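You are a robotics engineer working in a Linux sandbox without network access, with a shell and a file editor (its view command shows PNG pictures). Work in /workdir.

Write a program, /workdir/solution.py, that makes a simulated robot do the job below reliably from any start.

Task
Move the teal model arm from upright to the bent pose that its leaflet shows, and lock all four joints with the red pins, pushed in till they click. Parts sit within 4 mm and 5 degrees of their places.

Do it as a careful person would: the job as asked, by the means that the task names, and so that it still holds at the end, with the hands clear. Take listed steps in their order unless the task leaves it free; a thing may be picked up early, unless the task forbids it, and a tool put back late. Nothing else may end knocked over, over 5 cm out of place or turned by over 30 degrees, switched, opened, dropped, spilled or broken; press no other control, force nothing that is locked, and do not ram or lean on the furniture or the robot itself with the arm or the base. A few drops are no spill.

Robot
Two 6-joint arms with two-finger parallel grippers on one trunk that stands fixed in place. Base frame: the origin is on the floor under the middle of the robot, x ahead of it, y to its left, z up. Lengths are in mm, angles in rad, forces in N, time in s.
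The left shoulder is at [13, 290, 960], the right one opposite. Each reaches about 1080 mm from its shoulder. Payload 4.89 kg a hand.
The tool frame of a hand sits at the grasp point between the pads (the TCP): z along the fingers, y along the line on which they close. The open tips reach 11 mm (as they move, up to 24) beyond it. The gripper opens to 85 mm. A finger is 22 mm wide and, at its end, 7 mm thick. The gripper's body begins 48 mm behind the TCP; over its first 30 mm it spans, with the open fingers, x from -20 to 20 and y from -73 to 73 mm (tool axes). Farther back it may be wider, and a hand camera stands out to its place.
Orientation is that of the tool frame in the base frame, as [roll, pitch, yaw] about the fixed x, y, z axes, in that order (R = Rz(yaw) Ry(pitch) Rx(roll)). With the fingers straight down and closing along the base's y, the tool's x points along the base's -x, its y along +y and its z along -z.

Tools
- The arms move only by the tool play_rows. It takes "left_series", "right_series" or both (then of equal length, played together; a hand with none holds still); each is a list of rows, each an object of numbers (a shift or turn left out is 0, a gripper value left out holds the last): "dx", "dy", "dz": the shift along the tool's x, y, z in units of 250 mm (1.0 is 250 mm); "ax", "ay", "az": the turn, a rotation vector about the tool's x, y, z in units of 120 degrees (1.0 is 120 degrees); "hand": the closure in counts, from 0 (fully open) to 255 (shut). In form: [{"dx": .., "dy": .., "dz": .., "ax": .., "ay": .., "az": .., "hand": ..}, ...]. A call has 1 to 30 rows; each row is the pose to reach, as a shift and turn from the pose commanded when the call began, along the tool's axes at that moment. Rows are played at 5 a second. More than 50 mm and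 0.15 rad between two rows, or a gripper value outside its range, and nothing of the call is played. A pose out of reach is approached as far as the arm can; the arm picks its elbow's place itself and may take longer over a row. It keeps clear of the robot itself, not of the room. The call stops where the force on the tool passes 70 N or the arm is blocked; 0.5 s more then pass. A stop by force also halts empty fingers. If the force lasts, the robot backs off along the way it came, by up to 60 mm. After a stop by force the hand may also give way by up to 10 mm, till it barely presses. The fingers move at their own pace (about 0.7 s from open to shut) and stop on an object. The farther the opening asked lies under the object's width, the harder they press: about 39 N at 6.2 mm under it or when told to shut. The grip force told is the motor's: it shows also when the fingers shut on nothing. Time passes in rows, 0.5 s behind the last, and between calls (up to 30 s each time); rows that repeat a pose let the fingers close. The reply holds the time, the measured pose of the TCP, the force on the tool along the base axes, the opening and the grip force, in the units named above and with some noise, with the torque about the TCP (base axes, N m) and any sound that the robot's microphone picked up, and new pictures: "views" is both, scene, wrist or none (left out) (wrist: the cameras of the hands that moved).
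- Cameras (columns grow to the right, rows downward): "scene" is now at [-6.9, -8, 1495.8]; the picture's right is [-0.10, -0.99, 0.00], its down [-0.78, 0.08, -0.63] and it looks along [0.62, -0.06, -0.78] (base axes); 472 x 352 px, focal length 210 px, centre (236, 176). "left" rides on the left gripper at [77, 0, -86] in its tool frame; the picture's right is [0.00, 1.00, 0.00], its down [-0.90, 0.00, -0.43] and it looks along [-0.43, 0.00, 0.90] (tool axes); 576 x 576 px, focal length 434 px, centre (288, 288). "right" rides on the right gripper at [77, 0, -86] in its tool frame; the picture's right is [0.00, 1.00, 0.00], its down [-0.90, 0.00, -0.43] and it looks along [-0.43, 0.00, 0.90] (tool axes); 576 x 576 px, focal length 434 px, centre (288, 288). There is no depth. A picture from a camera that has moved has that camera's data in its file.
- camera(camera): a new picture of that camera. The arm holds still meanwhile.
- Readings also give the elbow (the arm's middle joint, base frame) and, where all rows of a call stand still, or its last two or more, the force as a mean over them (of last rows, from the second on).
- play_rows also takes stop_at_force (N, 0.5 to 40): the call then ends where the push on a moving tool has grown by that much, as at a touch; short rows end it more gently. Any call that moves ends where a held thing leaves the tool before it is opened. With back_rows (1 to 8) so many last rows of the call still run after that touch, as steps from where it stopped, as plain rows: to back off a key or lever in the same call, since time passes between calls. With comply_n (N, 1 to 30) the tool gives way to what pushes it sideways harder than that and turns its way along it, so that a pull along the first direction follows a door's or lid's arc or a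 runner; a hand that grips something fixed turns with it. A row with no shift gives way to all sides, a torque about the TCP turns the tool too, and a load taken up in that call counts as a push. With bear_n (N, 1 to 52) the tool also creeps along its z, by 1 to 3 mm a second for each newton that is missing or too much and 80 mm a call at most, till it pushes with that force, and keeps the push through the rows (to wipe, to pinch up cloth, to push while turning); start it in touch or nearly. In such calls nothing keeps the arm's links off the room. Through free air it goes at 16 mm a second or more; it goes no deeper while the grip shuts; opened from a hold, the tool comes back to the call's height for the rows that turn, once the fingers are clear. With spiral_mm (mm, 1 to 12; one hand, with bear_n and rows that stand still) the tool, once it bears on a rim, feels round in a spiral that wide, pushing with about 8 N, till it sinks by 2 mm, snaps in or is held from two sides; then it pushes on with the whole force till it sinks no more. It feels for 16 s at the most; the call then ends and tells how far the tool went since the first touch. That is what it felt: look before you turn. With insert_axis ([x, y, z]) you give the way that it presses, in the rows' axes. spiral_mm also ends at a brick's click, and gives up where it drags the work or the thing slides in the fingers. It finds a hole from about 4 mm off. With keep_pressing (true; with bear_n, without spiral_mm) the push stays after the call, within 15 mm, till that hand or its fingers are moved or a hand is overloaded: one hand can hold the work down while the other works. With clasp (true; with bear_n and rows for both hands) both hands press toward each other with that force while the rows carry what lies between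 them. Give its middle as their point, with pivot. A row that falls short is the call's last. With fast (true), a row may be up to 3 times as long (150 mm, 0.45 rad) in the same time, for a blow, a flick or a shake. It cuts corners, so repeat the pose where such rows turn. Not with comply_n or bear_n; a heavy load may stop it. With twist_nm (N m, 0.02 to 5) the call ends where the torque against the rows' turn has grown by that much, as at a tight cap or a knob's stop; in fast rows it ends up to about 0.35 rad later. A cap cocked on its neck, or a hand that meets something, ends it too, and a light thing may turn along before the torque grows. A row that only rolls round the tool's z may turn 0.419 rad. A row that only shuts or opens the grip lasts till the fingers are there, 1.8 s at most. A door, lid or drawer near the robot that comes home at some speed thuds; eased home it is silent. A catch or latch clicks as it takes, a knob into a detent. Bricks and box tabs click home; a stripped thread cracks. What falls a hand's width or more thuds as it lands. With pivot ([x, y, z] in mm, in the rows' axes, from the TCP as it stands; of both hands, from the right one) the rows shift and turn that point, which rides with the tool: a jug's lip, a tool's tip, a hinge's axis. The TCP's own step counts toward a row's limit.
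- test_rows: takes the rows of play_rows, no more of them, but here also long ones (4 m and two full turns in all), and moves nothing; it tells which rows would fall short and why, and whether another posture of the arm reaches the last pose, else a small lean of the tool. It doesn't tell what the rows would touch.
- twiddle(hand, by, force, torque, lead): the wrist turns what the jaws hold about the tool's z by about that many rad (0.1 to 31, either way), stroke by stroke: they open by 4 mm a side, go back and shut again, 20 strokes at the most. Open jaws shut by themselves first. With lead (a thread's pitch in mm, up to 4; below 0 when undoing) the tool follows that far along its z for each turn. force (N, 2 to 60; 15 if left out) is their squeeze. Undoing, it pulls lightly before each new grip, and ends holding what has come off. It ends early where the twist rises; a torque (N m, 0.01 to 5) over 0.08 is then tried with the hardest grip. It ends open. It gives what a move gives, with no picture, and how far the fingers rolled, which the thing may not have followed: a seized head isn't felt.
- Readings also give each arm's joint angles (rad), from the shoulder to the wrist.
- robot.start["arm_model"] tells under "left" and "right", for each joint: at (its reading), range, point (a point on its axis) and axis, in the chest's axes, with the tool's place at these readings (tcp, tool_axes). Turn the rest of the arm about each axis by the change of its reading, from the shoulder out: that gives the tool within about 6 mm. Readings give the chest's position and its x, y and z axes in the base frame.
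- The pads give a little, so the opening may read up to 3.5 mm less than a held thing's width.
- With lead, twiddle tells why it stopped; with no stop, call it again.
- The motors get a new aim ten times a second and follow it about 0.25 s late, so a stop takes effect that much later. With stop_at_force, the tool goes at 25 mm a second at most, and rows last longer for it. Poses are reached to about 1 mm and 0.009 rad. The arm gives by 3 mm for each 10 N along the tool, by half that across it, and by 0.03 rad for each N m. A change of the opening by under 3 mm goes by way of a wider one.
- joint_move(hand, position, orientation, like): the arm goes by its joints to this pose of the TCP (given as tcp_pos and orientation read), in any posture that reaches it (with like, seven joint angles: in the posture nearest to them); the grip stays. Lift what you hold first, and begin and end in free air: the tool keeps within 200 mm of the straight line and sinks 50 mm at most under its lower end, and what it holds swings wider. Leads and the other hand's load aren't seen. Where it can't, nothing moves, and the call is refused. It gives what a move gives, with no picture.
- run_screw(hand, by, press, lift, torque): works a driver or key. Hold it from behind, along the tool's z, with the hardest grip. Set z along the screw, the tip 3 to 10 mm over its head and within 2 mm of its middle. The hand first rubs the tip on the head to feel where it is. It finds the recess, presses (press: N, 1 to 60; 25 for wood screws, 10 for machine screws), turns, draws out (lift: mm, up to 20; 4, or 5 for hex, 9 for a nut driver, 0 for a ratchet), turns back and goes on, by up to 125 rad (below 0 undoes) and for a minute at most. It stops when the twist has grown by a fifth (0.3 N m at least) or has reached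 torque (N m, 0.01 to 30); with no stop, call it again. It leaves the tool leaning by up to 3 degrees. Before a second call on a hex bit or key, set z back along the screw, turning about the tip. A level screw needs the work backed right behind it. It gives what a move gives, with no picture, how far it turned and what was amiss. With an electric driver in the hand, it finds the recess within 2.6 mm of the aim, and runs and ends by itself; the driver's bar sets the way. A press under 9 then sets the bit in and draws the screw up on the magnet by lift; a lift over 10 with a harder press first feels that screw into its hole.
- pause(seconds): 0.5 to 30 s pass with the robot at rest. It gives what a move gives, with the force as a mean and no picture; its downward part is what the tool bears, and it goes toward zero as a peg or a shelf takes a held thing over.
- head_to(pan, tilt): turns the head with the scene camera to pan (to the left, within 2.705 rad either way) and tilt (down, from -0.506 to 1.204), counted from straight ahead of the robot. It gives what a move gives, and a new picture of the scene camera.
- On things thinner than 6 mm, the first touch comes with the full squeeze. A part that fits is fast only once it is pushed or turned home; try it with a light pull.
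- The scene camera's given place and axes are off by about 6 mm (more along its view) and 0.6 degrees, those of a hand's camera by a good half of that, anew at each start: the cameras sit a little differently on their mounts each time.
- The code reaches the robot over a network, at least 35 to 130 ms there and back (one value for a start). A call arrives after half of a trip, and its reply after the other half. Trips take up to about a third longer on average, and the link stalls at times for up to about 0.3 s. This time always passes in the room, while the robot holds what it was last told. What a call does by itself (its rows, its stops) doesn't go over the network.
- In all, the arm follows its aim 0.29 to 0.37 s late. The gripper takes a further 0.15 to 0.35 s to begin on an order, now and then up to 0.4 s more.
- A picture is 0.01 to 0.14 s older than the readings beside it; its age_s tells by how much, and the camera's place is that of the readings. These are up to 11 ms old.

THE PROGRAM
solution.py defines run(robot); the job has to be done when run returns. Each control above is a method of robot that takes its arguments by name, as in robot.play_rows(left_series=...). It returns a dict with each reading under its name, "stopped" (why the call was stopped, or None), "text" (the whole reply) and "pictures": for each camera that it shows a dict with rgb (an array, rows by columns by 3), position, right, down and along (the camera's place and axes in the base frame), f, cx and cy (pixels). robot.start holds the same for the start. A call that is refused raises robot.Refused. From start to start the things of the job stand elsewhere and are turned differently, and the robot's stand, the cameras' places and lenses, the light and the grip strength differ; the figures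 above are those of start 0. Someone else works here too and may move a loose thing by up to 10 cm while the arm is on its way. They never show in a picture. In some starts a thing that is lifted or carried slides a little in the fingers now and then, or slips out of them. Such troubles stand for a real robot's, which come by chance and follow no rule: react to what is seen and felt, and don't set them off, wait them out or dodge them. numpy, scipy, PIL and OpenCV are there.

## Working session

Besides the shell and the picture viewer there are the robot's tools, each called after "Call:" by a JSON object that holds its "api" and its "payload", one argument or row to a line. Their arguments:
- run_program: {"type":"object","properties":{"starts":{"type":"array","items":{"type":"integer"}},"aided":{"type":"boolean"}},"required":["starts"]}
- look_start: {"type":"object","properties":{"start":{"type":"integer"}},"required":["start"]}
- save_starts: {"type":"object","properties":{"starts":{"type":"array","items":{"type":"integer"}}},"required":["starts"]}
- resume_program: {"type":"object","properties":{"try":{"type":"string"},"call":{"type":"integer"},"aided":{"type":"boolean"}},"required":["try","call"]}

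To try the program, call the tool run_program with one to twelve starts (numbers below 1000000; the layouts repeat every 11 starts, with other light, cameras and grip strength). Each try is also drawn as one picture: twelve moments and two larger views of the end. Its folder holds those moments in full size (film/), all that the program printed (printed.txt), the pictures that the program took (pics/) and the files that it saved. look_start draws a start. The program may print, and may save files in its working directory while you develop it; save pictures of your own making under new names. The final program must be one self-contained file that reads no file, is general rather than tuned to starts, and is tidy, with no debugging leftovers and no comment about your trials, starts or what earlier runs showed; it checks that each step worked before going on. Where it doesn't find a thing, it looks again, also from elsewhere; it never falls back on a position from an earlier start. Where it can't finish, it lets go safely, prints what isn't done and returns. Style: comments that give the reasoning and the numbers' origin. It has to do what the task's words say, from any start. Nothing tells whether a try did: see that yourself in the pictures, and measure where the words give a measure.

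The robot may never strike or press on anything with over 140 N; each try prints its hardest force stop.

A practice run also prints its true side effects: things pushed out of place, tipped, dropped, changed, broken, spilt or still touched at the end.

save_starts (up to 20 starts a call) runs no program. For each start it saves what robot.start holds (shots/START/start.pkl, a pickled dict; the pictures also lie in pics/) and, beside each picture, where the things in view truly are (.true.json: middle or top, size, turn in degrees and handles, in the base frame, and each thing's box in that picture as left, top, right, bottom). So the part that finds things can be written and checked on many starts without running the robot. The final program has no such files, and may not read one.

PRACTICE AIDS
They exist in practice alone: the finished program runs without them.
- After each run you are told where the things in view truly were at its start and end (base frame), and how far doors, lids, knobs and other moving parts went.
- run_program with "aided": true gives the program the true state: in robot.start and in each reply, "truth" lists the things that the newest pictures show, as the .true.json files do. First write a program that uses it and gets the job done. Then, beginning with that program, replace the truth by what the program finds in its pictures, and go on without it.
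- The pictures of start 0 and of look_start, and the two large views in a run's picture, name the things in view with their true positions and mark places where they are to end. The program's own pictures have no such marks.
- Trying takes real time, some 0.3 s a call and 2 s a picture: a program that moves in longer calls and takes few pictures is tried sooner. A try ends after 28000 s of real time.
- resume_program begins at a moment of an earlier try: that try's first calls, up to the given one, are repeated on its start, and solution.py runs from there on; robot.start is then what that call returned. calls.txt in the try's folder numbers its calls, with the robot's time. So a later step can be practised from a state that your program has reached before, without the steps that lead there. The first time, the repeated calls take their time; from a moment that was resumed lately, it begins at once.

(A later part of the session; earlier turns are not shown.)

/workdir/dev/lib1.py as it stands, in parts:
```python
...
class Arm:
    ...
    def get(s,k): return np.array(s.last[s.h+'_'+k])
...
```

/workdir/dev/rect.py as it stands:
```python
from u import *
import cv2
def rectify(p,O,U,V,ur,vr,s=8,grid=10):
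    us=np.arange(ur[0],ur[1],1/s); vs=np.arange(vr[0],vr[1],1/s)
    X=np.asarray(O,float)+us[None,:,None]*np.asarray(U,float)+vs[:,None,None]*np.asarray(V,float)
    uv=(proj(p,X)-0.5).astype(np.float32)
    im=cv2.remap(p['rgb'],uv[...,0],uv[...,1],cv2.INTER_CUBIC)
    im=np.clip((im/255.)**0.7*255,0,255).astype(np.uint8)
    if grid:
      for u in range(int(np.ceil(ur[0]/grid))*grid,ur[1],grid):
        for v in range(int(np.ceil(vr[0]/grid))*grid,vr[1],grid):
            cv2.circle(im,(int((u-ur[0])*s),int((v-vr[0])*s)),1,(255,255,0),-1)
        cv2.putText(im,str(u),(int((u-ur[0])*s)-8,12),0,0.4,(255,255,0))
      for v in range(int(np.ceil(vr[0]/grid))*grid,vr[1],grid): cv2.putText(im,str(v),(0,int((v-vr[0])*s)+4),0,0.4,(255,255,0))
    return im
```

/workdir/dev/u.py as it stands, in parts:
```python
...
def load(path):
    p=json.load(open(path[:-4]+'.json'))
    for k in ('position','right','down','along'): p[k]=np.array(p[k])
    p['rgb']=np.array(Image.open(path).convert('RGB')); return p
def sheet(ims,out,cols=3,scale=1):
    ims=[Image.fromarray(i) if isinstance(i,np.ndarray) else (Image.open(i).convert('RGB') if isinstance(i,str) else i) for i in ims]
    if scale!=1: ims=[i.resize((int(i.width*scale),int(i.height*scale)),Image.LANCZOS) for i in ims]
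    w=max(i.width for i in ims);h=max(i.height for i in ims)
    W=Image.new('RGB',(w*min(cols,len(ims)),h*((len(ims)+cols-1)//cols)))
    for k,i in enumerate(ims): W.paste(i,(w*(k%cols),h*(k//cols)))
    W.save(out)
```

```bash
cd /workdir; cut -c1-230 runs/006_start2/log.txt | sed 's/  */ /g; s/(\[[^)]*), //g'
```

```text
t=2.2 l [ 450.2 248.6 1049.8] e [ 0.2 -1.4 -0.2] [0 0 0] F [-0.9 -0.2 -0.3] [0. 0.03 0. ] w 85.0 0.1 J [ 0.09 -0.18 1.98 1.79 1.57 0.09] 
t=5.3 r [478.4 -99.7 948.8] e [-1.6 0.3 -1.2] [-7 0 2] F [ 0.4 0.7 -0.2] [ 0.04 -0.02 0.01] w 85.1 0.0 J [ 0.4 0.16 1.92 2.07 1.58 -1.18] 
t=6.5 r [478.4 -99.8 948.9] e [-1.6 0.2 -1.1] [-3 -2 0] F [-0.2 0.4 -0.6] [ 0.02 0. -0.01] w 85.1 0.0 J [ 0.4 0.16 1.92 2.07 1.57 -1.17] 
t=7.6 r [478.4 -99.8 948.8] e [-1.6 0.2 -1.2] [-3 -2 0] F [-0.3 0.2 -0.1] [-0.02 0.01 0.01] w 85.1 0.0 J [ 0.4 0.16 1.92 2.07 1.57 -1.17] 
t=8.7 r [478.4 -99.8 948.8] e [-1.6 0.2 -1.2] [-3 -2 0] F [ 0.3 0.9 -0.6] [ 0.01 -0.01 -0.01] w 85.1 0.1 J [ 0.4 0.16 1.92 2.07 1.57 -1.17] 
t=9.8 r [479.3 -99.8 950. ] e [-1. 0.2 0. ] [-3 -2 0] F [0.2 0.4 0.3] [ 0.02 -0.02 0.05] w 85.1 0.0 J [ 0.4 0.16 1.91 2.07 1.57 -1.18] 
t=11.0 r [479.3 -99.8 950. ] e [-1.3 0.2 0. ] [-3 -2 0] F [ 0.2 -0.9 0.2] [ 0.01 -0.01 0.02] w 85.1 0.1 J [ 0.4 0.16 1.91 2.07 1.57 -1.18] 
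t=12.1 r [ 480.3 -100.1 949.8] e [-0.6 -0.1 -0.2] [-3 -2 0] F [-0.5 0.9 -0.7] [0. 0. 0.01] w 85.1 0.0 J [ 0.4 0.16 1.91 2.07 1.57 -1.18] 
t=13.2 r [ 480.3 -100. 949.8] e [-0.3 0. -0.2] [-3 -2 0] F [ 0.7 0.1 -0.2] [-0.01 -0.03 -0.02] w 85.1 0.0 J [ 0.4 0.16 1.91 2.07 1.57 -1.18] 
t=14.3 r [ 480.3 -100. 949.8] e [ 0. 0. -0.2] [-3 -2 0] F [ 0.4 1.4 -0.6] [0.01 0. 0. ] w 85.1 0.1 J [ 0.4 0.16 1.91 2.07 1.57 -1.18] 
t=15.5 r [ 480.3 -100.1 949.8] e [ 0.3 -0.1 -0.2] [-3 -2 0] F [-1.1 0.2 0.9] [0. 0. 0.] w 85.1 0.1 J [ 0.4 0.16 1.91 2.07 1.57 -1.18] 
t=17.2 r [ 480.3 -100. 949.8] e [ 0.3 0. -0.2] [-3 -2 0] F [ 0.4 -0.1 -0.3] [0. 0. 0.] w 85.1 0.1 J [ 0.4 0.16 1.91 2.07 1.57 -1.18] 
 pic 0 own0 [('arm hand', -0.0), ('arm forearm', -0.0), ('arm upper link', -0.0), ('arm turntable', 45.0)]
t=21.0 l [ 481.4 54.7 1077.8] e [ 1.4 0.1 -1.9] [ 2 -2 3] F [-0.1 0.2 -0.2] [0.01 0.04 0.01] w 85.0 0.0 J [ 0.12 -0.04 2.03 2.12 0.74 -1.39] 
 pic 1 front0 [('arm hand', -0.0), ('arm forearm', -0.0), ('arm upper link', -0.0), ('arm turntable', 45.0)]
t=23.5 r [ 479.2 -100.2 949.6] e [-0.8 -0.2 -0.4] [-3 -2 0] F [ 0.1 0.4 -0.7] [ 0. 0.03 -0.02] w 52.0 0.0 J [ 0.4 0.16 1.92 2.07 1.57 -1.18] 
 pic 2 own100 [('arm hand', -0.0), ('arm forearm', -0.0), ('arm upper link', -0.0), ('arm turntable', 45.0)]
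t=26.1 r [ 479.2 -100.2 949.6] e [-0.8 -0.2 -0.4] [-3 -2 0] F [ 0. -0.4 -0.4] [ 0.01 -0.04 -0.01] w 28.2 0.0 J [ 0.4 0.16 1.92 2.07 1.57 -1.18] 
 pic 3 own170 [('arm hand', -0.0), ('arm forearm', -0.0), ('arm upper link', -0.0), ('arm turntable', 45.0)]
t=27.6 l [ 481.4 54.8 1077.9] e [ 1.4 0.2 -1.8] [ 2 -2 3] F [-0.4 0.6 -0.4] [ 0. 0.03 -0.03] w 85.0 0.0 J [ 0.12 -0.04 2.03 2.12 0.74 -1.39] 
 pic 4 front170 [('arm hand', -0.0), ('arm forearm', -0.0), ('arm upper link', -0.0), ('arm turntable', 45.0)]
t=29.9 r [ 479.2 -100.2 949.6] e [-0.8 -0.2 -0.4] [-3 -2 0] F [-1. 0.3 -0.1] [-0.02 0.01 0. ] w 18.1 0.0 J [ 0.4 0.16 1.92 2.07 1.57 -1.18] 
 pic 5 own200 [('arm hand', -0.0), ('arm forearm', -0.0), ('arm upper link', -0.0), ('arm turntable', 45.0)]
t=32.1 r [ 479.2 -100.2 949.6] e [-0.8 -0.2 -0.4] [-3 -2 0] F [ 0.3 0.3 -0.2] [ 0.01 -0.01 -0.02] w 0.0 15.8 J [ 0.4 0.16 1.92 2.07 1.57 -1.18] 
 pic 6 own255 [('arm hand', -0.0), ('arm forearm', -0.0), ('arm upper link', -0.0), ('arm turntable', 45.0)]
t=34.4 l [ 448. 247.8 1051.7] e [-2. -2.2 1.7] [ 2 -2 5] F [0.7 0. 0.4] [-0.02 0. -0.01] w 85.0 0.0 J [-0.37 -0.24 2.13 1.51 0.8 -2.09] 
t=37.9 r [ 559.2 -120.4 950.5] e [-0.8 -0.4 0.5] [-4 3 6] F [ 0.5 -0.1 0.3] [-0.03 -0.03 -0.01] w 28.0 0.1 J [0.31 0.28 1.76 2.03 1.57 0.3 ] 
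t=40.0 l [ 494.7 54.9 1090.7] e [-1. -1.1 1.1] [ 1 2 -2] F [ 0.6 0.2 -0.5] [ 0.01 -0.03 0. ] w 85.0 0.1 J [ 0.1 -0.05 2.09 2.33 0.68 -1.2 ] 
 pic 7 side [('arm forearm', -0.0), ('arm hand', -0.0), ('arm upper link', -0.0), ('arm turntable', 45.0)]
t=43.7 l [ 420.4 302.2 1050.2] e [0.4 2.2 0.2] [-1 2 -2] F [ 0.3 0.5 -0.6] [0.03 0.01 0. ] w 85.0 0.1 J [-0.04 -0.31 2.07 1.75 1.57 -0.05] 
t=47.1 r [598. -61.4 928.1] e [-1.5 -0.9 -0.2] [0 1 3] F [ 0.4 0.4 -0.6] [ 0.01 -0.01 0. ] w 85.4 0.1 J [ 0.16 0.65 2.22 4.02 0.99 -0.24] 
 pic 8 pre [('arm forearm', -0.0), ('arm hand', -0.0), ('arm upper link', -0.0), ('arm turntable', 45.0)]
t=52.2 r [663.3 3.3 896.4] e [-0. -0. 1.] [0 1 3] F [1. 0.1 0.6] [ 0. -0.02 0.03] w 85.4 0.2 J [ 0.27 0.82 1.94 3.93 1.09 -0.19] 
t=54.3 r [663.3 3.3 896.4] e [-0. -0. 1.] [-1 0 0] F [-0.5 0.8 0.3] [0.04 0.13 0.17] w 71.8 19.3 J [ 0.27 0.82 1.94 3.93 1.09 -0.19] 
 pic 9 grip [('arm upper link', 0.0), ('arm forearm', 0.0), ('arm hand', 0.0), ('arm turntable', 45.1)]
t=56.4 r [665.3 1. 896.4] e [0.1 0.1 1. ] [2 0 6] F [ 2.6 -0.2 -0.6] [-0.08 0.04 0.18] w 71.8 19.1 J [ 0.38 0.82 1.94 3.98 1.43 -0.05] 
 pic 10 tt [('arm upper link', -0.1), ('arm forearm', -0.0), ('arm hand', -0.0), ('arm turntable', 30.4)]
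t=58.4 r [666.3 -1.9 896.1] e [-0. 0.1 0.7] [ 1 -2 3] F [ 3.8 -0.1 -0.2] [-0.1 0. 0.17] w 71.8 19.5 J [0.49 0.84 1.88 3.94 1.78 0.08] 
 pic 11 tt [('arm upper link', -0.0), ('arm forearm', -0.0), ('arm hand', -0.0), ('arm turntable', 15.2)]
t=60.5 r [666.8 -5.1 896.3] e [ 0.1 -0.1 0.9] [ 2 -3 3] F [ 3.9 -1.4 0. ] [-0.01 0. 0.1 ] w 71.8 19.3 J [0.59 0.87 1.79 3.82 2.12 0.22] heard: click
 pic 12 tt [('arm upper link', -0.1), ('arm forearm', -0.0), ('arm hand', -0.0), ('arm turntable', 0.2)]
t=62.6 r [665.7 -4.8 896.3] e [-1. 0.2 0.9] [ 2 -3 1] F [0.3 0.6 0.7] [-0.02 -0.01 0.03] w 85.1 0.0 J [0.59 0.87 1.79 3.82 2.12 0.22] 
t=64.1 r [610.2 -4.9 918.6] e [-0.2 0.1 2.7] [ 2 -3 1] F [-0.5 0.5 -0.4] [-0.01 0. 0.01] w 85.1 0.0 J [0.65 0.78 1.92 3.84 2.17 0.26] 
 pic 13 rel [('arm forearm', -0.0), ('arm upper link', -0.1), ('arm hand', -0.0), ('arm turntable', 0.1)]
t=67.8 r [668.7 -6.1 896.8] e [ 2. -1.1 1.4] [ 2 -3 1] F [-0.9 -0.6 -0.7] [-0.01 0.01 0.04] w 85.1 0.0 J [0.58 0.87 1.79 3.82 2.11 0.22] 
t=69.9 r [668.3 -5.5 897.1] e [ 1.6 -0.5 1.7] [ 3 -2 4] F [0.6 3.1 0.4] [0.09 0.04 0.06] w 71.7 18.3 J [0.58 0.87 1.79 3.82 2.11 0.22] 
t=71.8 r [668.6 15. 893.6] e [ 1.9 -2.6 1.2] [-7 0 6] F [ 3.8 -6.8 5.1] [-0.43 0.04 -0.08] w 71.7 18.4 J [0.65 0.91 1.7 3.73 2.26 0.01] 
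 pic 14 sh [('arm upper link', 13.2), ('arm forearm', 0.0), ('arm turntable', 0.2), ('arm hand', 0.0)]
t=73.9 r [668.5 36.7 885.7] e [ 1.8 -2. 2. ] [-7 0 4] F [ 7.4 -4.2 6.3] [-0.24 0.3 0.48] w 71.7 18.7 J [ 0.7 0.98 1.58 3.68 2.4 -0.22] 
 pic 15 sh [('arm upper link', 28.2), ('arm forearm', 0.0), ('arm turntable', 0.2), ('arm hand', 0.0)]
t=76.8 r [668.6 36.7 885.7] e [ 1.9 -2. 2. ] [-9 0 4] F [-1. 0.2 0.5] [0.02 0.01 0.02] w 84.9 0.0 J [ 0.7 0.98 1.58 3.68 2.4 -0.22] 
t=78.7 r [573. 55. 915.3] e [ 0.2 -0.8 1.9] [ 0 -3 2] F [ 0.2 -0.4 -0.3] [-0.02 -0.04 0.02] w 84.9 0.1 J [ 0.84 0.86 1.74 3.64 2.52 -0.11] 
 pic 16 rel [('arm forearm', 0.0), ('arm hand', 0.0), ('arm upper link', 28.3), ('arm turntable', 0.1)]
 pic 17 later [('arm forearm', 0.0), ('arm hand', 0.0), ('arm upper link', 28.3), ('arm turntable', 0.1)]
t=91.1 r [560.6 90.2 971.7] e [-1.9 1.3 1. ] [3 1 2] F [0.4 0. 1.2] [-0.02 0.01 0.01] w 84.9 0.1 J [ 0.88 0.86 1.66 3.78 2.53 -0.28] 
 pic 18 pre [('arm hand', 0.0), ('arm forearm', 0.0), ('arm upper link', 28.3), ('arm turntable', 0.1)]
t=96.2 r [655.4 78.6 953.9] e [-1.2 -0.8 -0.3] [1 2 2] F [0.1 0.4 0.2] [-0.05 -0.02 -0.01] w 84.9 0.0 J [ 0.76 0.96 1.51 3.77 2.41 -0.33] 
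t=98.4 r [655.1 78.9 954.2] e [-1.5 -0.5 0. ] [-1 1 0] F [0. 1.2 1.4] [-0.04 0.23 0.24] w 71.7 19.0 J [ 0.76 0.96 1.51 3.77 2.41 -0.34] 
t=100.5 r [655.5 108. 931.6] e [-1.1 2.2 1.6] [2 0 6] F [-0.2 4.5 6.1] [-0.19 0.33 0.23] w 71.7 18.6 J [ 0.8 1.09 1.33 3.79 2.52 -0.8 ] heard: click
 pic 19 el [('arm forearm', 14.8), ('arm hand', 0.1), ('arm upper link', 35.1), ('arm turntable', -0.1)]
t=103.0 r [655.2 122.7 899.4] e [-1.4 3.2 2.5] [-5 -1 5] F [-1.6 9.6 7.6] [-0.36 -0.13 0.05] w 71.7 19.5 J [ 0.83 1.25 1.15 3.9 2.59 -1.35] 
 pic 20 el [('arm forearm', 40.5), ('arm hand', 0.1), ('arm upper link', 34.9), ('arm turntable', -0.2)]
t=104.6 r [655.5 123.5 886.5] e [-1.1 5.5 25.5] [265 0 3] F [0.6 0.8 0.1] [-0.04 -0.42 -0.05] w 71.7 19.4 J [ 0.83 1.3 1.09 3.96 2.6 -1.57] stopped in row 5 (right hand): the arm was blocked (forearm on something outsid
 pic 21 el [('arm forearm', 49.8), ('arm hand', 0.1), ('arm upper link', 34.6), ('arm turntable', -0.3)]
t=107.5 r [655.5 124.4 886.8] e [0. 0.9 0.3] [ 2 -2 2] F [-0.1 0. -0.3] [0.02 0.01 0. ] w 85.3 0.0 J [ 0.83 1.3 1.08 3.96 2.6 -1.57] the right forearm leant on something, up to 18 N stops so far: 1
t=109.5 r [618.6 115.5 891.8] e [ 61.2 -27.6 5.3] [-8 0 -5] F [-0.1 0.5 0.4] [ 0.01 -0.02 -0.01] w 85.3 0.2 J [ 0.87 1.25 1.2 4.03 2.64 -1.58] stopped in row 3 (right hand): the arm was blocked; the commanded pose is now
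 pic 22 rel [('arm forearm', 49.5), ('arm hand', 0.1), ('arm upper link', 34.8), ('arm turntable', -0.1)]
 pic 23 later [('arm forearm', 49.5), ('arm hand', 0.1), ('arm upper link', 34.8), ('arm turntable', -0.1)]
t=121.6 r [604.1 120.4 886.1] e [ 47.5 -12. 28.9] [ 194 -59 -426] F [ 0. -0.8 0.5] [-0.02 0. -0.01] w 85.3 0.0 J [ 0.86 1.21 1.32 4.1 2.51 -1.63] stopped in row 3 (right hand): the arm was blocked; the commanded pose 
 pic 24 pre [('arm forearm', 49.5), ('arm hand', 0.1), ('arm upper link', 34.8), ('arm turntable', -0.1)]
t=123.6 r [615.6 136. 883.8] e [-27.4 -26.9 34.8] [ 140 -46 -284] F [-0.4 -0.7 0. ] [ 0.01 -0.02 0.11] w 85.3 0.1 J [ 0.83 1.2 1.37 4.11 2.34 -1.68] stopped in row 2 (right hand): the arm was blocked (forearm on somethin
t=125.9 r [614.6 137.8 885.5] e [-1. 1.8 1.7] [ 7 -7 -6] F [-0.3 0.5 -0.7] [ 0. -0.04 -0.01] w 41.5 0.1 J [ 0.83 1.2 1.36 4.12 2.35 -1.67] the right forearm leant on something, up to 37 N hardest press of base, trunk o
t=128.0 r [615.8 145.2 878.9] e [0.2 1.4 5.2] [ 12 -5 -12] F [-2.4 -0.1 0.6] [ 0. -0.02 -0.02] w 41.5 0.1 J [ 0.84 1.21 1.33 4.06 2.38 -2.08] the right forearm leant on something, up to 47 N hardest press of base, trunk o
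 pic 25 wr [('arm hand', 0.1), ('arm forearm', 49.6), ('arm upper link', 34.9), ('arm turntable', -0.2)]
t=129.4 r [616. 146.7 879.6] e [ 0.4 0.1 18.3] [352 -14 -3] F [ 0.2 -0.3 -0.1] [ 0. -0.01 0.01] w 41.5 0.0 J [ 0.85 1.21 1.32 4.06 2.38 -2.18] stopped in row 4 (right hand): the arm was blocked (forearm on something outs
 pic 26 wr [('arm hand', 0.1), ('arm forearm', 49.6), ('arm upper link', 34.9), ('arm turntable', -0.2)]
t=131.1 r [617.1 148.6 878.4] e [ 1.1 -3.1 13. ] [239 -2 -2] F [-1. 0.4 0.1] [-0.01 0.01 0.03] w 41.5 0.2 J [ 0.85 1.22 1.31 4.05 2.39 -2.37] stopped in row 5 (right hand): the arm was blocked (forearm on something outs
 pic 27 wr [('arm hand', 0.2), ('arm forearm', 50.5), ('arm upper link', 35.0), ('arm turntable', -0.7)]
t=133.3 r [618.1 148.2 878.8] e [ 1. -0.4 0.4] [ 7 -2 3] F [0.1 0.7 0.6] [-0.03 0. -0.03] w 84.9 0.1 J [ 0.85 1.22 1.31 4.05 2.39 -2.36] the right forearm leant on something, up to 6 N hardest press of base, trunk or ar
t=135.1 r [519.1 145.9 881.8] e [ 1.9 0.3 -0.2] [ 7 -1 2] F [ 0.2 -0.2 -0.7] [0. 0. 0.02] w 84.9 0.1 J [ 0.97 1.15 1.48 4.15 2.51 -2.35] the right forearm leant on something, up to 15 N hardest press of base, trunk or a
 pic 28 rel [('arm hand', 0.1), ('arm forearm', 50.5), ('arm upper link', 35.0), ('arm turntable', -0.4)]
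t=136.6 r [520.2 132.2 887.7] e [-13.9 82.2 -44.8] [-1901 -364 950] F [-1.2 -0.1 -0.7] [ 0.01 0. -0.02] w 84.9 0.2 J [ 0.99 1.11 1.5 3.96 2.65 -1.93] right hand out of reach, approached as far as the arm can: row 3 (r
 pic 29 end [('arm hand', 0.1), ('arm forearm', 50.5), ('arm upper link', 35.0), ('arm turntable', -0.4)]
```

```bash
cd /workdir/dev; grep -E "t=(104.6|136.6)" ../runs/006_start2/log.txt | cut -c180-700; python3 -c "
from rect import *
from scipy.spatial.transform import Rotation as Rot
P=pickle.load(open('../runs/006_start2/pics.pkl','rb'))
ims=[]
for i in (1,4):
    p=P[i]; t,R=P[i-1]['tcp']
    ims.append(rectify(p,t-R[:,0]*11,R[:,1],R[:,2],(-80,80),(-150,40),4))
t,R=np.array([559.2,-120.4,950.5]),np.array([[-1,0,0],[0,1,0],[0,0,-1.]])
ims.append(rectify(P[7],t+R[:,1]*10,R[:,0],R[:,2],(-50,110),(-150,40),4))
sheet(ims,'../pics/a.png')
sheet([P[i]['rgb'] for i in (7,5,6,9,13,16)],'../pics/b.png',3,0.8)
"
```

```text
): the arm was blocked (forearm on something outside); the commanded pose is now the measured one the right forearm leant on something, up to 41 N stops so far: 1 stopped in row 5 (right hand): the arm was blocked (forearm on something outside); the commanded pose is now the measured one
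f reach, approached as far as the arm can: row 3 (row 3: the arm would meet the robot's body; short by 3.0 mm and 0.087 rad) hardest press of base, trunk or arm so far: 67 N stops so far: 6
```

View /workdir/pics/a.png

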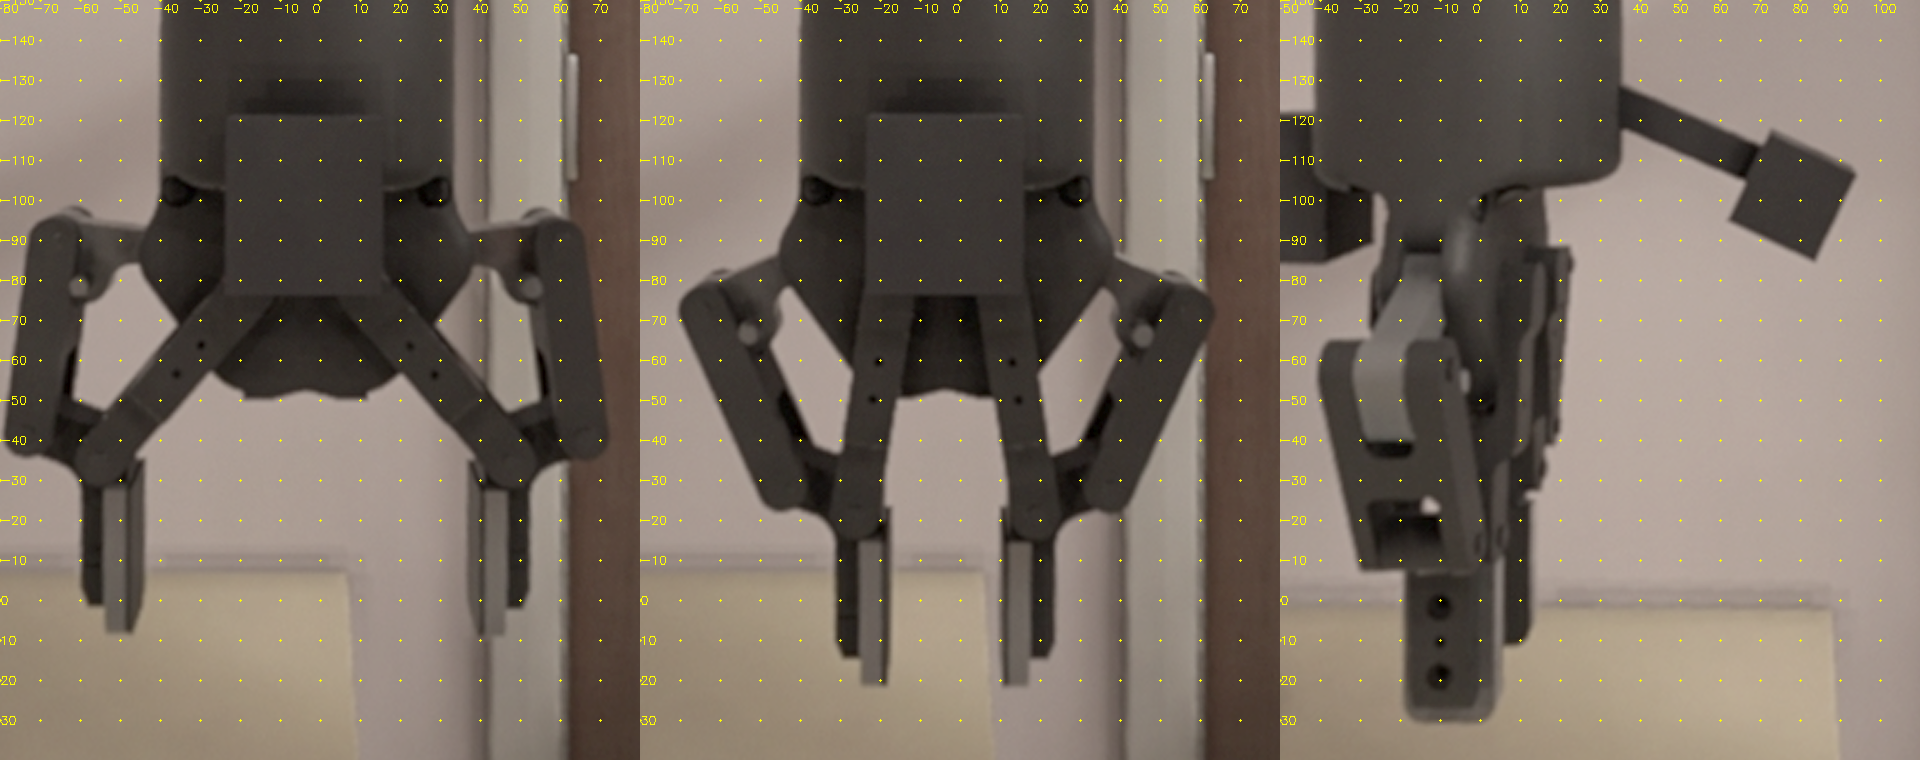

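View /workdir/pics/b.png

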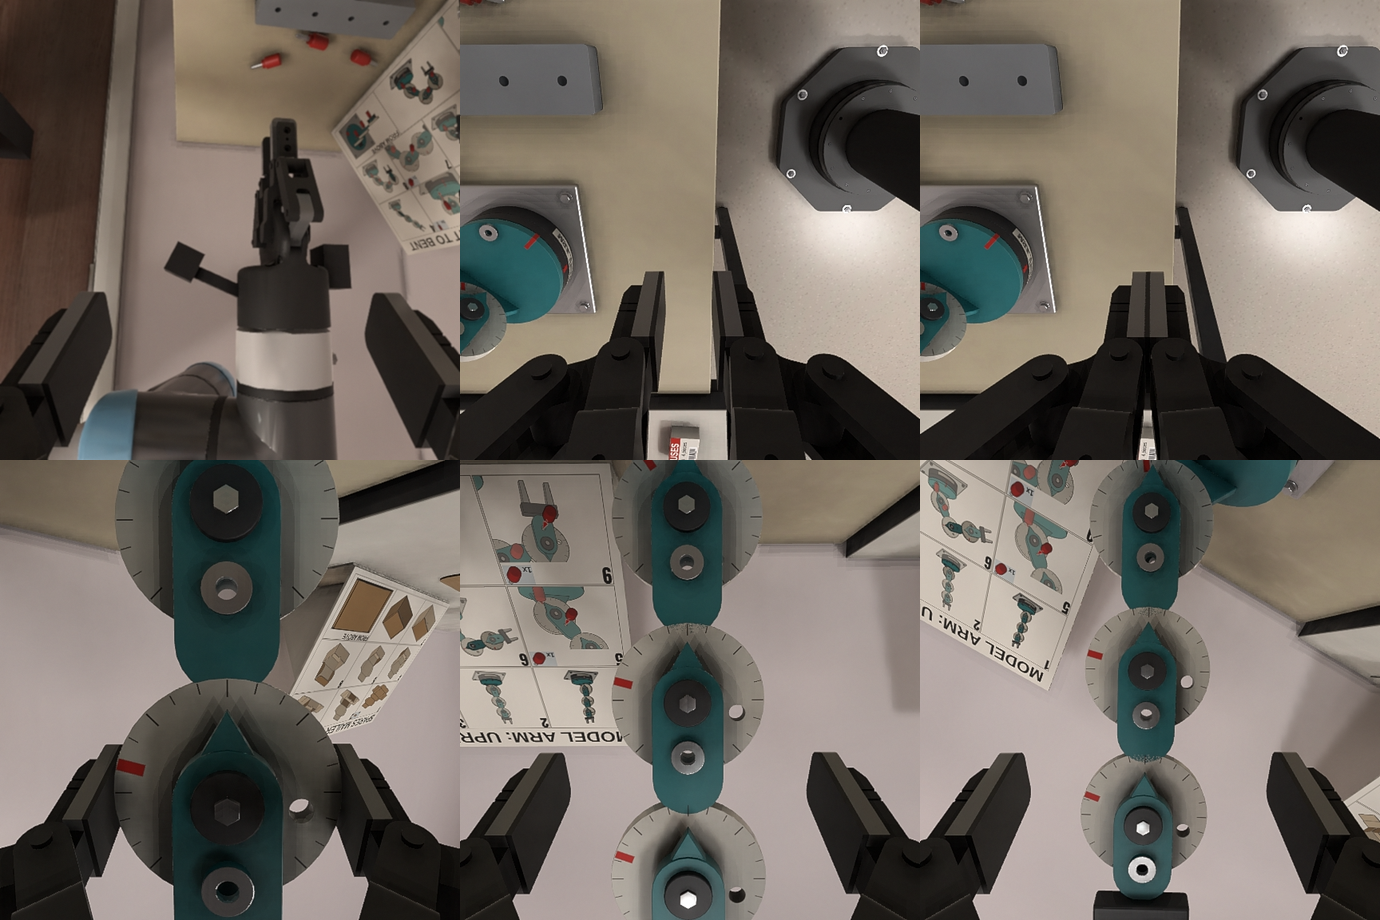

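```bash
cd /workdir/dev; cat > geo.py <<'E'
import numpy as np, cv2, pickle
from scipy.spatial.transform import Rotation as Rot
from scipy.optimize import least_squares
from scipy.ndimage import map_coordinates
X,Y,Z=np.eye(3)
def rv(v): return Rot.from_rotvec(v).as_matrix()
D0=dict(x0=15.5,step=10.,zs=88.,l1=86.,l2=82.,half=4.,lw=16.,hole=24.,wr=7.6,wh=1.5,hr=10.5,hh=1.5,tr=52.,tz=48.,tt=8.,tx=-30.,ty=-30.,twr=7.6,twh=1.5,
        dial=6.,m0=27.,m1=35.5,mw=2.,a1=30.,a2=75.,a3=75.,br=50.,bz0=27.,bz1=38.,bw=2.,tm0=36.,tmw=2.,pt=26.,pb=7.)
def circ(c,r,n,a0=0,a1=360):
    a=np.radians(a0+(a1-a0)*(np.arange(n)+.5)/n); N=np.c_[np.cos(a),np.sin(a)]; return np.array(c)+r*N,N
def seg(a,b,n):
    a=np.array(a,float);b=np.array(b,float);t=(b-a)/np.linalg.norm(b-a)
    return a+(b-a)*((np.arange(n)+.5)/n)[:,None],np.tile([t[1],-t[0]],(n,1))
def edges(d):
    E=[]
    def add(part,PN,axes,h0,h1,kind,tag):
        P,N=PN; A=np.array(axes,float)
        for p,n in zip(P,N): E.append((part,kind,*(p@A[:2]+h0*A[2]),*(p@A[:2]+h1*A[2]),*(n@A[:2]),*np.cross(A[2],n@A[:2]),tag))
    F=[Y,Z,X]; T=[X,Y,Z]
    # kind: 0 teal inside, 1 teal outside, 2 red inside
    for k in range(3):
        h=d['half'];w=d['lw']
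        add(2+k,seg((w,0),(w,28),8),F,-h,h,0,0); add(2+k,seg((-w,28),(-w,0),8),F,-h,h,0,0)
        add(2+k,circ((0,0),w,4,180,235),F,-h,h,0,1); add(2+k,circ((0,0),w,4,305,360),F,-h,h,0,1)
        add(2+k,circ((0,d['hole']),d['wr'],20),F,-h-d['wh'],-h,1,2)
        add(2+k,circ((0,0),d['hr'],20),F,-h-d['hh'],-h,1,3)
        a=np.radians(d['a%d'%(k+1)]); u=np.array([-np.sin(a),-np.cos(a)]); v=np.array([-u[1],u[0]]); w=d['mw']
        o=np.array([0,[d['zs'],d['l1'],d['l2']][k]]); x=(d['x0'] if k==0 else -d['step'])+d['dial']
        c=[o+u*d['m0']-v*w,o+u*d['m1']-v*w,o+u*d['m1']+v*w,o+u*d['m0']+v*w]
        for i in range(4):
            a,b=c[i],c[(i+1)%4]; add(1+k,seg(a+(b-a)*.2,a+(b-a)*.8,3 if i%2==0 else 1),F,x,x,2,4)
    add(1,circ((0,0),d['tr'],60),T,d['tz'],d['tz']-d['tt'],0,5)
    add(1,circ((d['tx'],d['ty']),d['twr'],20),T,d['tz']+d['twh'],d['tz'],1,6)
    w=d['tmw']
    add(1,seg((-50,-w),(-38,-w),4),T,d['tz'],d['tz'],2,7); add(1,seg((-38,w),(-50,w),4),T,d['tz'],d['tz'],2,7); add(1,seg((-d['tm0'],-1),(-d['tm0'],1),1),T,d['tz'],d['tz'],2,7)
    w=d['bw']; 
    add(0,seg((w,d['bz0']+2),(w,d['bz1']-3),5),F,-d['br'],-d['br'],2,8); add(0,seg((-w,d['bz1']-3),(-w,d['bz0']+2),5),F,-d['br'],-d['br'],2,8)
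    add(0,seg((-1,d['bz0']),(1,d['bz0']),1),F,-d['br'],-d['br'],2,8)
    return np.array(E)
def frames(base,q,d):
    o=np.array(base[:3]); R=rv(Z*base[3]); out=[(o,R)]
    R=R@rv(Z*q[0]); out.append((o,R))
    for k,off in enumerate(([d['x0'],0,d['zs']],[-d['step'],0,d['l1']],[-d['step'],0,d['l2']])):
        o=o+R@np.array(off); R=R@rv(-X*q[k+1]); out.append((o,R))
    return out
def cam(p,c):
    R=np.column_stack([p['right'],p['down'],p['along']]); return np.array(p['position'])+R@c[:3],R@rv(c[3:6])
def pr(p,c,P):
    o,R=cam(p,c); L=(P-o)@R; xy=L[:,:2]/L[:,2:]
    if len(c)>6: xy=xy*(1+c[6]+c[7]*(xy**2).sum(1,keepdims=True))
    return xy*p['f']+[p['cx'],p['cy']]
def world(E,fr):
    O=np.array([f[0] for f in fr])[E[:,0].astype(int)]; R=np.array([f[1] for f in fr])[E[:,0].astype(int)]
    m=lambda a:np.einsum('nij,nj->ni',R,E[:,a:a+3])
    return O+m(2),O+m(5),m(8),m(11)
def chan(p):
    if 'c' not in p:
        a=p['rgb'].astype(np.float32); p['c']=(a[...,1]+a[...,2])/2-a[...,0]; p['n']=p['c']/(a.mean(2)+12)
    return p['c'],p['n']
def match(p,c,E,fr,rng):
    P0,P1,N,T=world(E,fr); o,R=cam(p,c)
    far=np.einsum('ni,ni->n',N,o-P0)>0; P=np.where(far[:,None],P1,P0)
    uv=pr(p,c,P); t=pr(p,c,P+T*.1)-uv; n=np.c_[t[:,1],-t[:,0]]; n/=np.linalg.norm(n,axis=1,keepdims=True)
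    n*=np.sign(np.einsum('ni,ni->n',n,pr(p,c,P+N*.1)-uv))[:,None]
    s=np.arange(-rng-4,rng+4.01,.5); S=uv[:,None]+n[:,None]*s[:,None]-.5
    C,Nn=chan(p); g=lambda im:map_coordinates(im,[S[...,1],S[...,0]],order=1,mode='nearest')
    v=g(C); w=g(Nn); kind=E[:,1]
    sg=np.where(kind==0,-1,1)[:,None]; G=np.gradient(v,axis=1)*sg
    ins=np.roll(w,5,1); out=np.roll(w,-5,1)
    ok=np.where((kind==0)[:,None],(ins>.35)&(abs(out)<.35),np.where((kind==1)[:,None],(out>.35)&(abs(ins)<.35),(ins<-.5)&(out>-.35)))
    sc=np.where(ok,G,0); sc[:,:8]=0; sc[:,-8:]=0
    j=sc.argmax(1); idx=np.clip(j[:,None]+np.arange(-5,6),0,len(s)-1); r=np.arange(len(j))[:,None]
    W=np.maximum(G[r,idx]-.2*G[r[:,0],j][:,None],0); e=(W*s[idx]).sum(1)/(W.sum(1)+1e-9)
    good=(sc.max(1)>1.5)&(uv.min(1)>8)&(uv.max(1)<568)&((P-o)@R[:,2]>30)
    return good,far,uv+n*e[:,None],n
def resid(p,c,E,fr,m):
    good,far,tg,n=m; P0,P1,_,_=world(E[good],fr); P=np.where(far[good][:,None],P1,P0)
    return np.einsum('ni,ni->n',pr(p,c,P)-tg[good],n[good])
E
cat > fitdims.py <<'E'
from geo import *
import u,glob
P=pickle.load(open('../runs/006_start2/pics.pkl','rb'))
V=[]
for i in (5,8,9,10,11,12,13,14,15,16,18,19,20,22,24,28,29):
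    p=P[i]; t={x['name']:x.get('now') for x in p['truth']}
    V.append((p,np.radians([t.get('model arm '+n,0) for n in('turntable','upper link','forearm','hand')])))
for f in sorted(glob.glob('../runs/005_start2/pics/*_right.png'))[1:]: V.append((u.load(f),np.radians([45,0,0,0])))
keys=list(D0); x=np.r_[655,-5,720,0,np.zeros(8),[D0[k] for k in keys]]; x0=x.copy()
sig=np.r_[5,5,.001,.05,5,5,5,.01,.01,.01,.01,.01,[3]*len(keys)]
un=lambda x:(x[:4],x[4:12],dict(zip(keys,x[12:])))
for rng in (10,6,3,2,2):
    b,c,d=un(x); E=edges(d); M=[match(p,c,E,frames(b,q,d),rng) for p,q in V]
    def f(x):
        b,c,d=un(x); E=edges(d); return np.concatenate([resid(p,c,E,frames(b,q,d),m)/.4 for (p,q),m in zip(V,M)]+[(x-x0)/sig])
    r=least_squares(f,x,loss='soft_l1',x_scale=sig,max_nfev=12); x=r.x
    print(rng,len(r.fun),np.median(abs(r.fun))*.4)
b,c,d=un(x); print(b,c.round(4)); sd=np.sqrt(np.diag(np.linalg.inv(r.jac.T@r.jac)))
print({k:(round(v,2),round(s,2)) for (k,v),s in zip(d.items(),sd[12:].tolist()) for v in [float(v)]}, sd[:12].round(4))
E=edges(d)
for (p,q),m in zip(V,M):
    e=resid(p,c,E,frames(b,q,d),m); print(len(e),round(float(np.median(abs(e))),2),end=' | ')
ims=[]
for k in (1,9,19,21):
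    p,q=V[k]; m=M[k]; im=cv2.resize(p['rgb'],None,fx=1.5,fy=1.5)
    P0,P1,_,_=world(E,frames(b,q,d)); uv=pr(p,c,np.where(m[1][:,None],P1,P0))
    for g,w in zip(m[0],uv): cv2.circle(im,(int(w[0]*1.5),int(w[1]*1.5)),1,(255,255,0) if g else (255,0,255),-1)
    ims.append(im)
u.sheet(ims[2:],'../pics/a.png',2)
E
time python3 fitdims.py
```

```text
10 3244 0.5661436052526165
6 3404 0.3620310768191101
3 3383 0.3246934328748262
2 3353 0.29857428514545664
2 3344 0.2955688359243995
[ 6.54952897e+02 -4.96275546e+00  7.20000000e+02  3.06149365e-03] [ 1.2265e+00 -1.1560e+00 -2.7557e+00  4.1000e-03 -5.1000e-03  5.5000e-03
  2.3000e-03  1.6000e-03]
{'x0': (11.09, 0.05), 'step': (9.85, 0.03), 'zs': (88.32, 0.01), 'l1': (86.02, 0.02), 'l2': (81.88, 0.02), 'half': (3.95, 0.04), 'lw': (15.78, 0.01), 'hole': (23.92, 0.01), 'wr': (7.44, 0.01), 'wh': (2.98, 0.05), 'hr': (10.46, 0.01), 'hh': (2.14, 0.05), 'tr': (54.47, 0.05), 'tz': (46.99, 0.06), 'tt': (8.51, 0.12), 'tx': (-33.96, 0.13), 'ty': (-31.49, 0.1), 'twr': (7.18, 0.09), 'twh': (3.14, 0.19), 'dial': (5.88, 0.06), 'm0': (27.07, 0.03), 'm1': (35.39, 0.03), 'mw': (1.74, 0.01), 'a1': (35.03, 0.08), 'a2': (74.86, 0.04), 'a3': (70.01, 0.06), 'br': (55.74, 0.07), 'bz0': (28.1, 0.23), 'bz1': (37.99, 3.0), 'bw': (2.09, 0.05), 'tm0': (36.0, 3.0), 'tmw': (2.05, 0.09), 'pt': (26.0, 3.0), 'pb': (7.0, 3.0)} [0.0167 0.0156 0.001  0.0004 0.0194 0.0249 0.0581 0.0001 0.0001 0.0001
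 0.0004 0.0008]
96 0.84 | 218 0.3 | 107 0.33 | 104 0.27 | 99 0.33 | 94 0.53 | 145 0.31 | 89 0.3 | 100 0.3 | 164 0.31 | 136 0.28 | 96 0.34 | 101 0.37 | 152 0.22 | 145 0.41 | 169 0.22 | 229 0.3 | 157 0.25 | 230 0.23 | 203 0.36 | 192 0.31 | 272 0.25 | 
real	1m22.832s
user	1m25.001s
sys	0m0.765s
```

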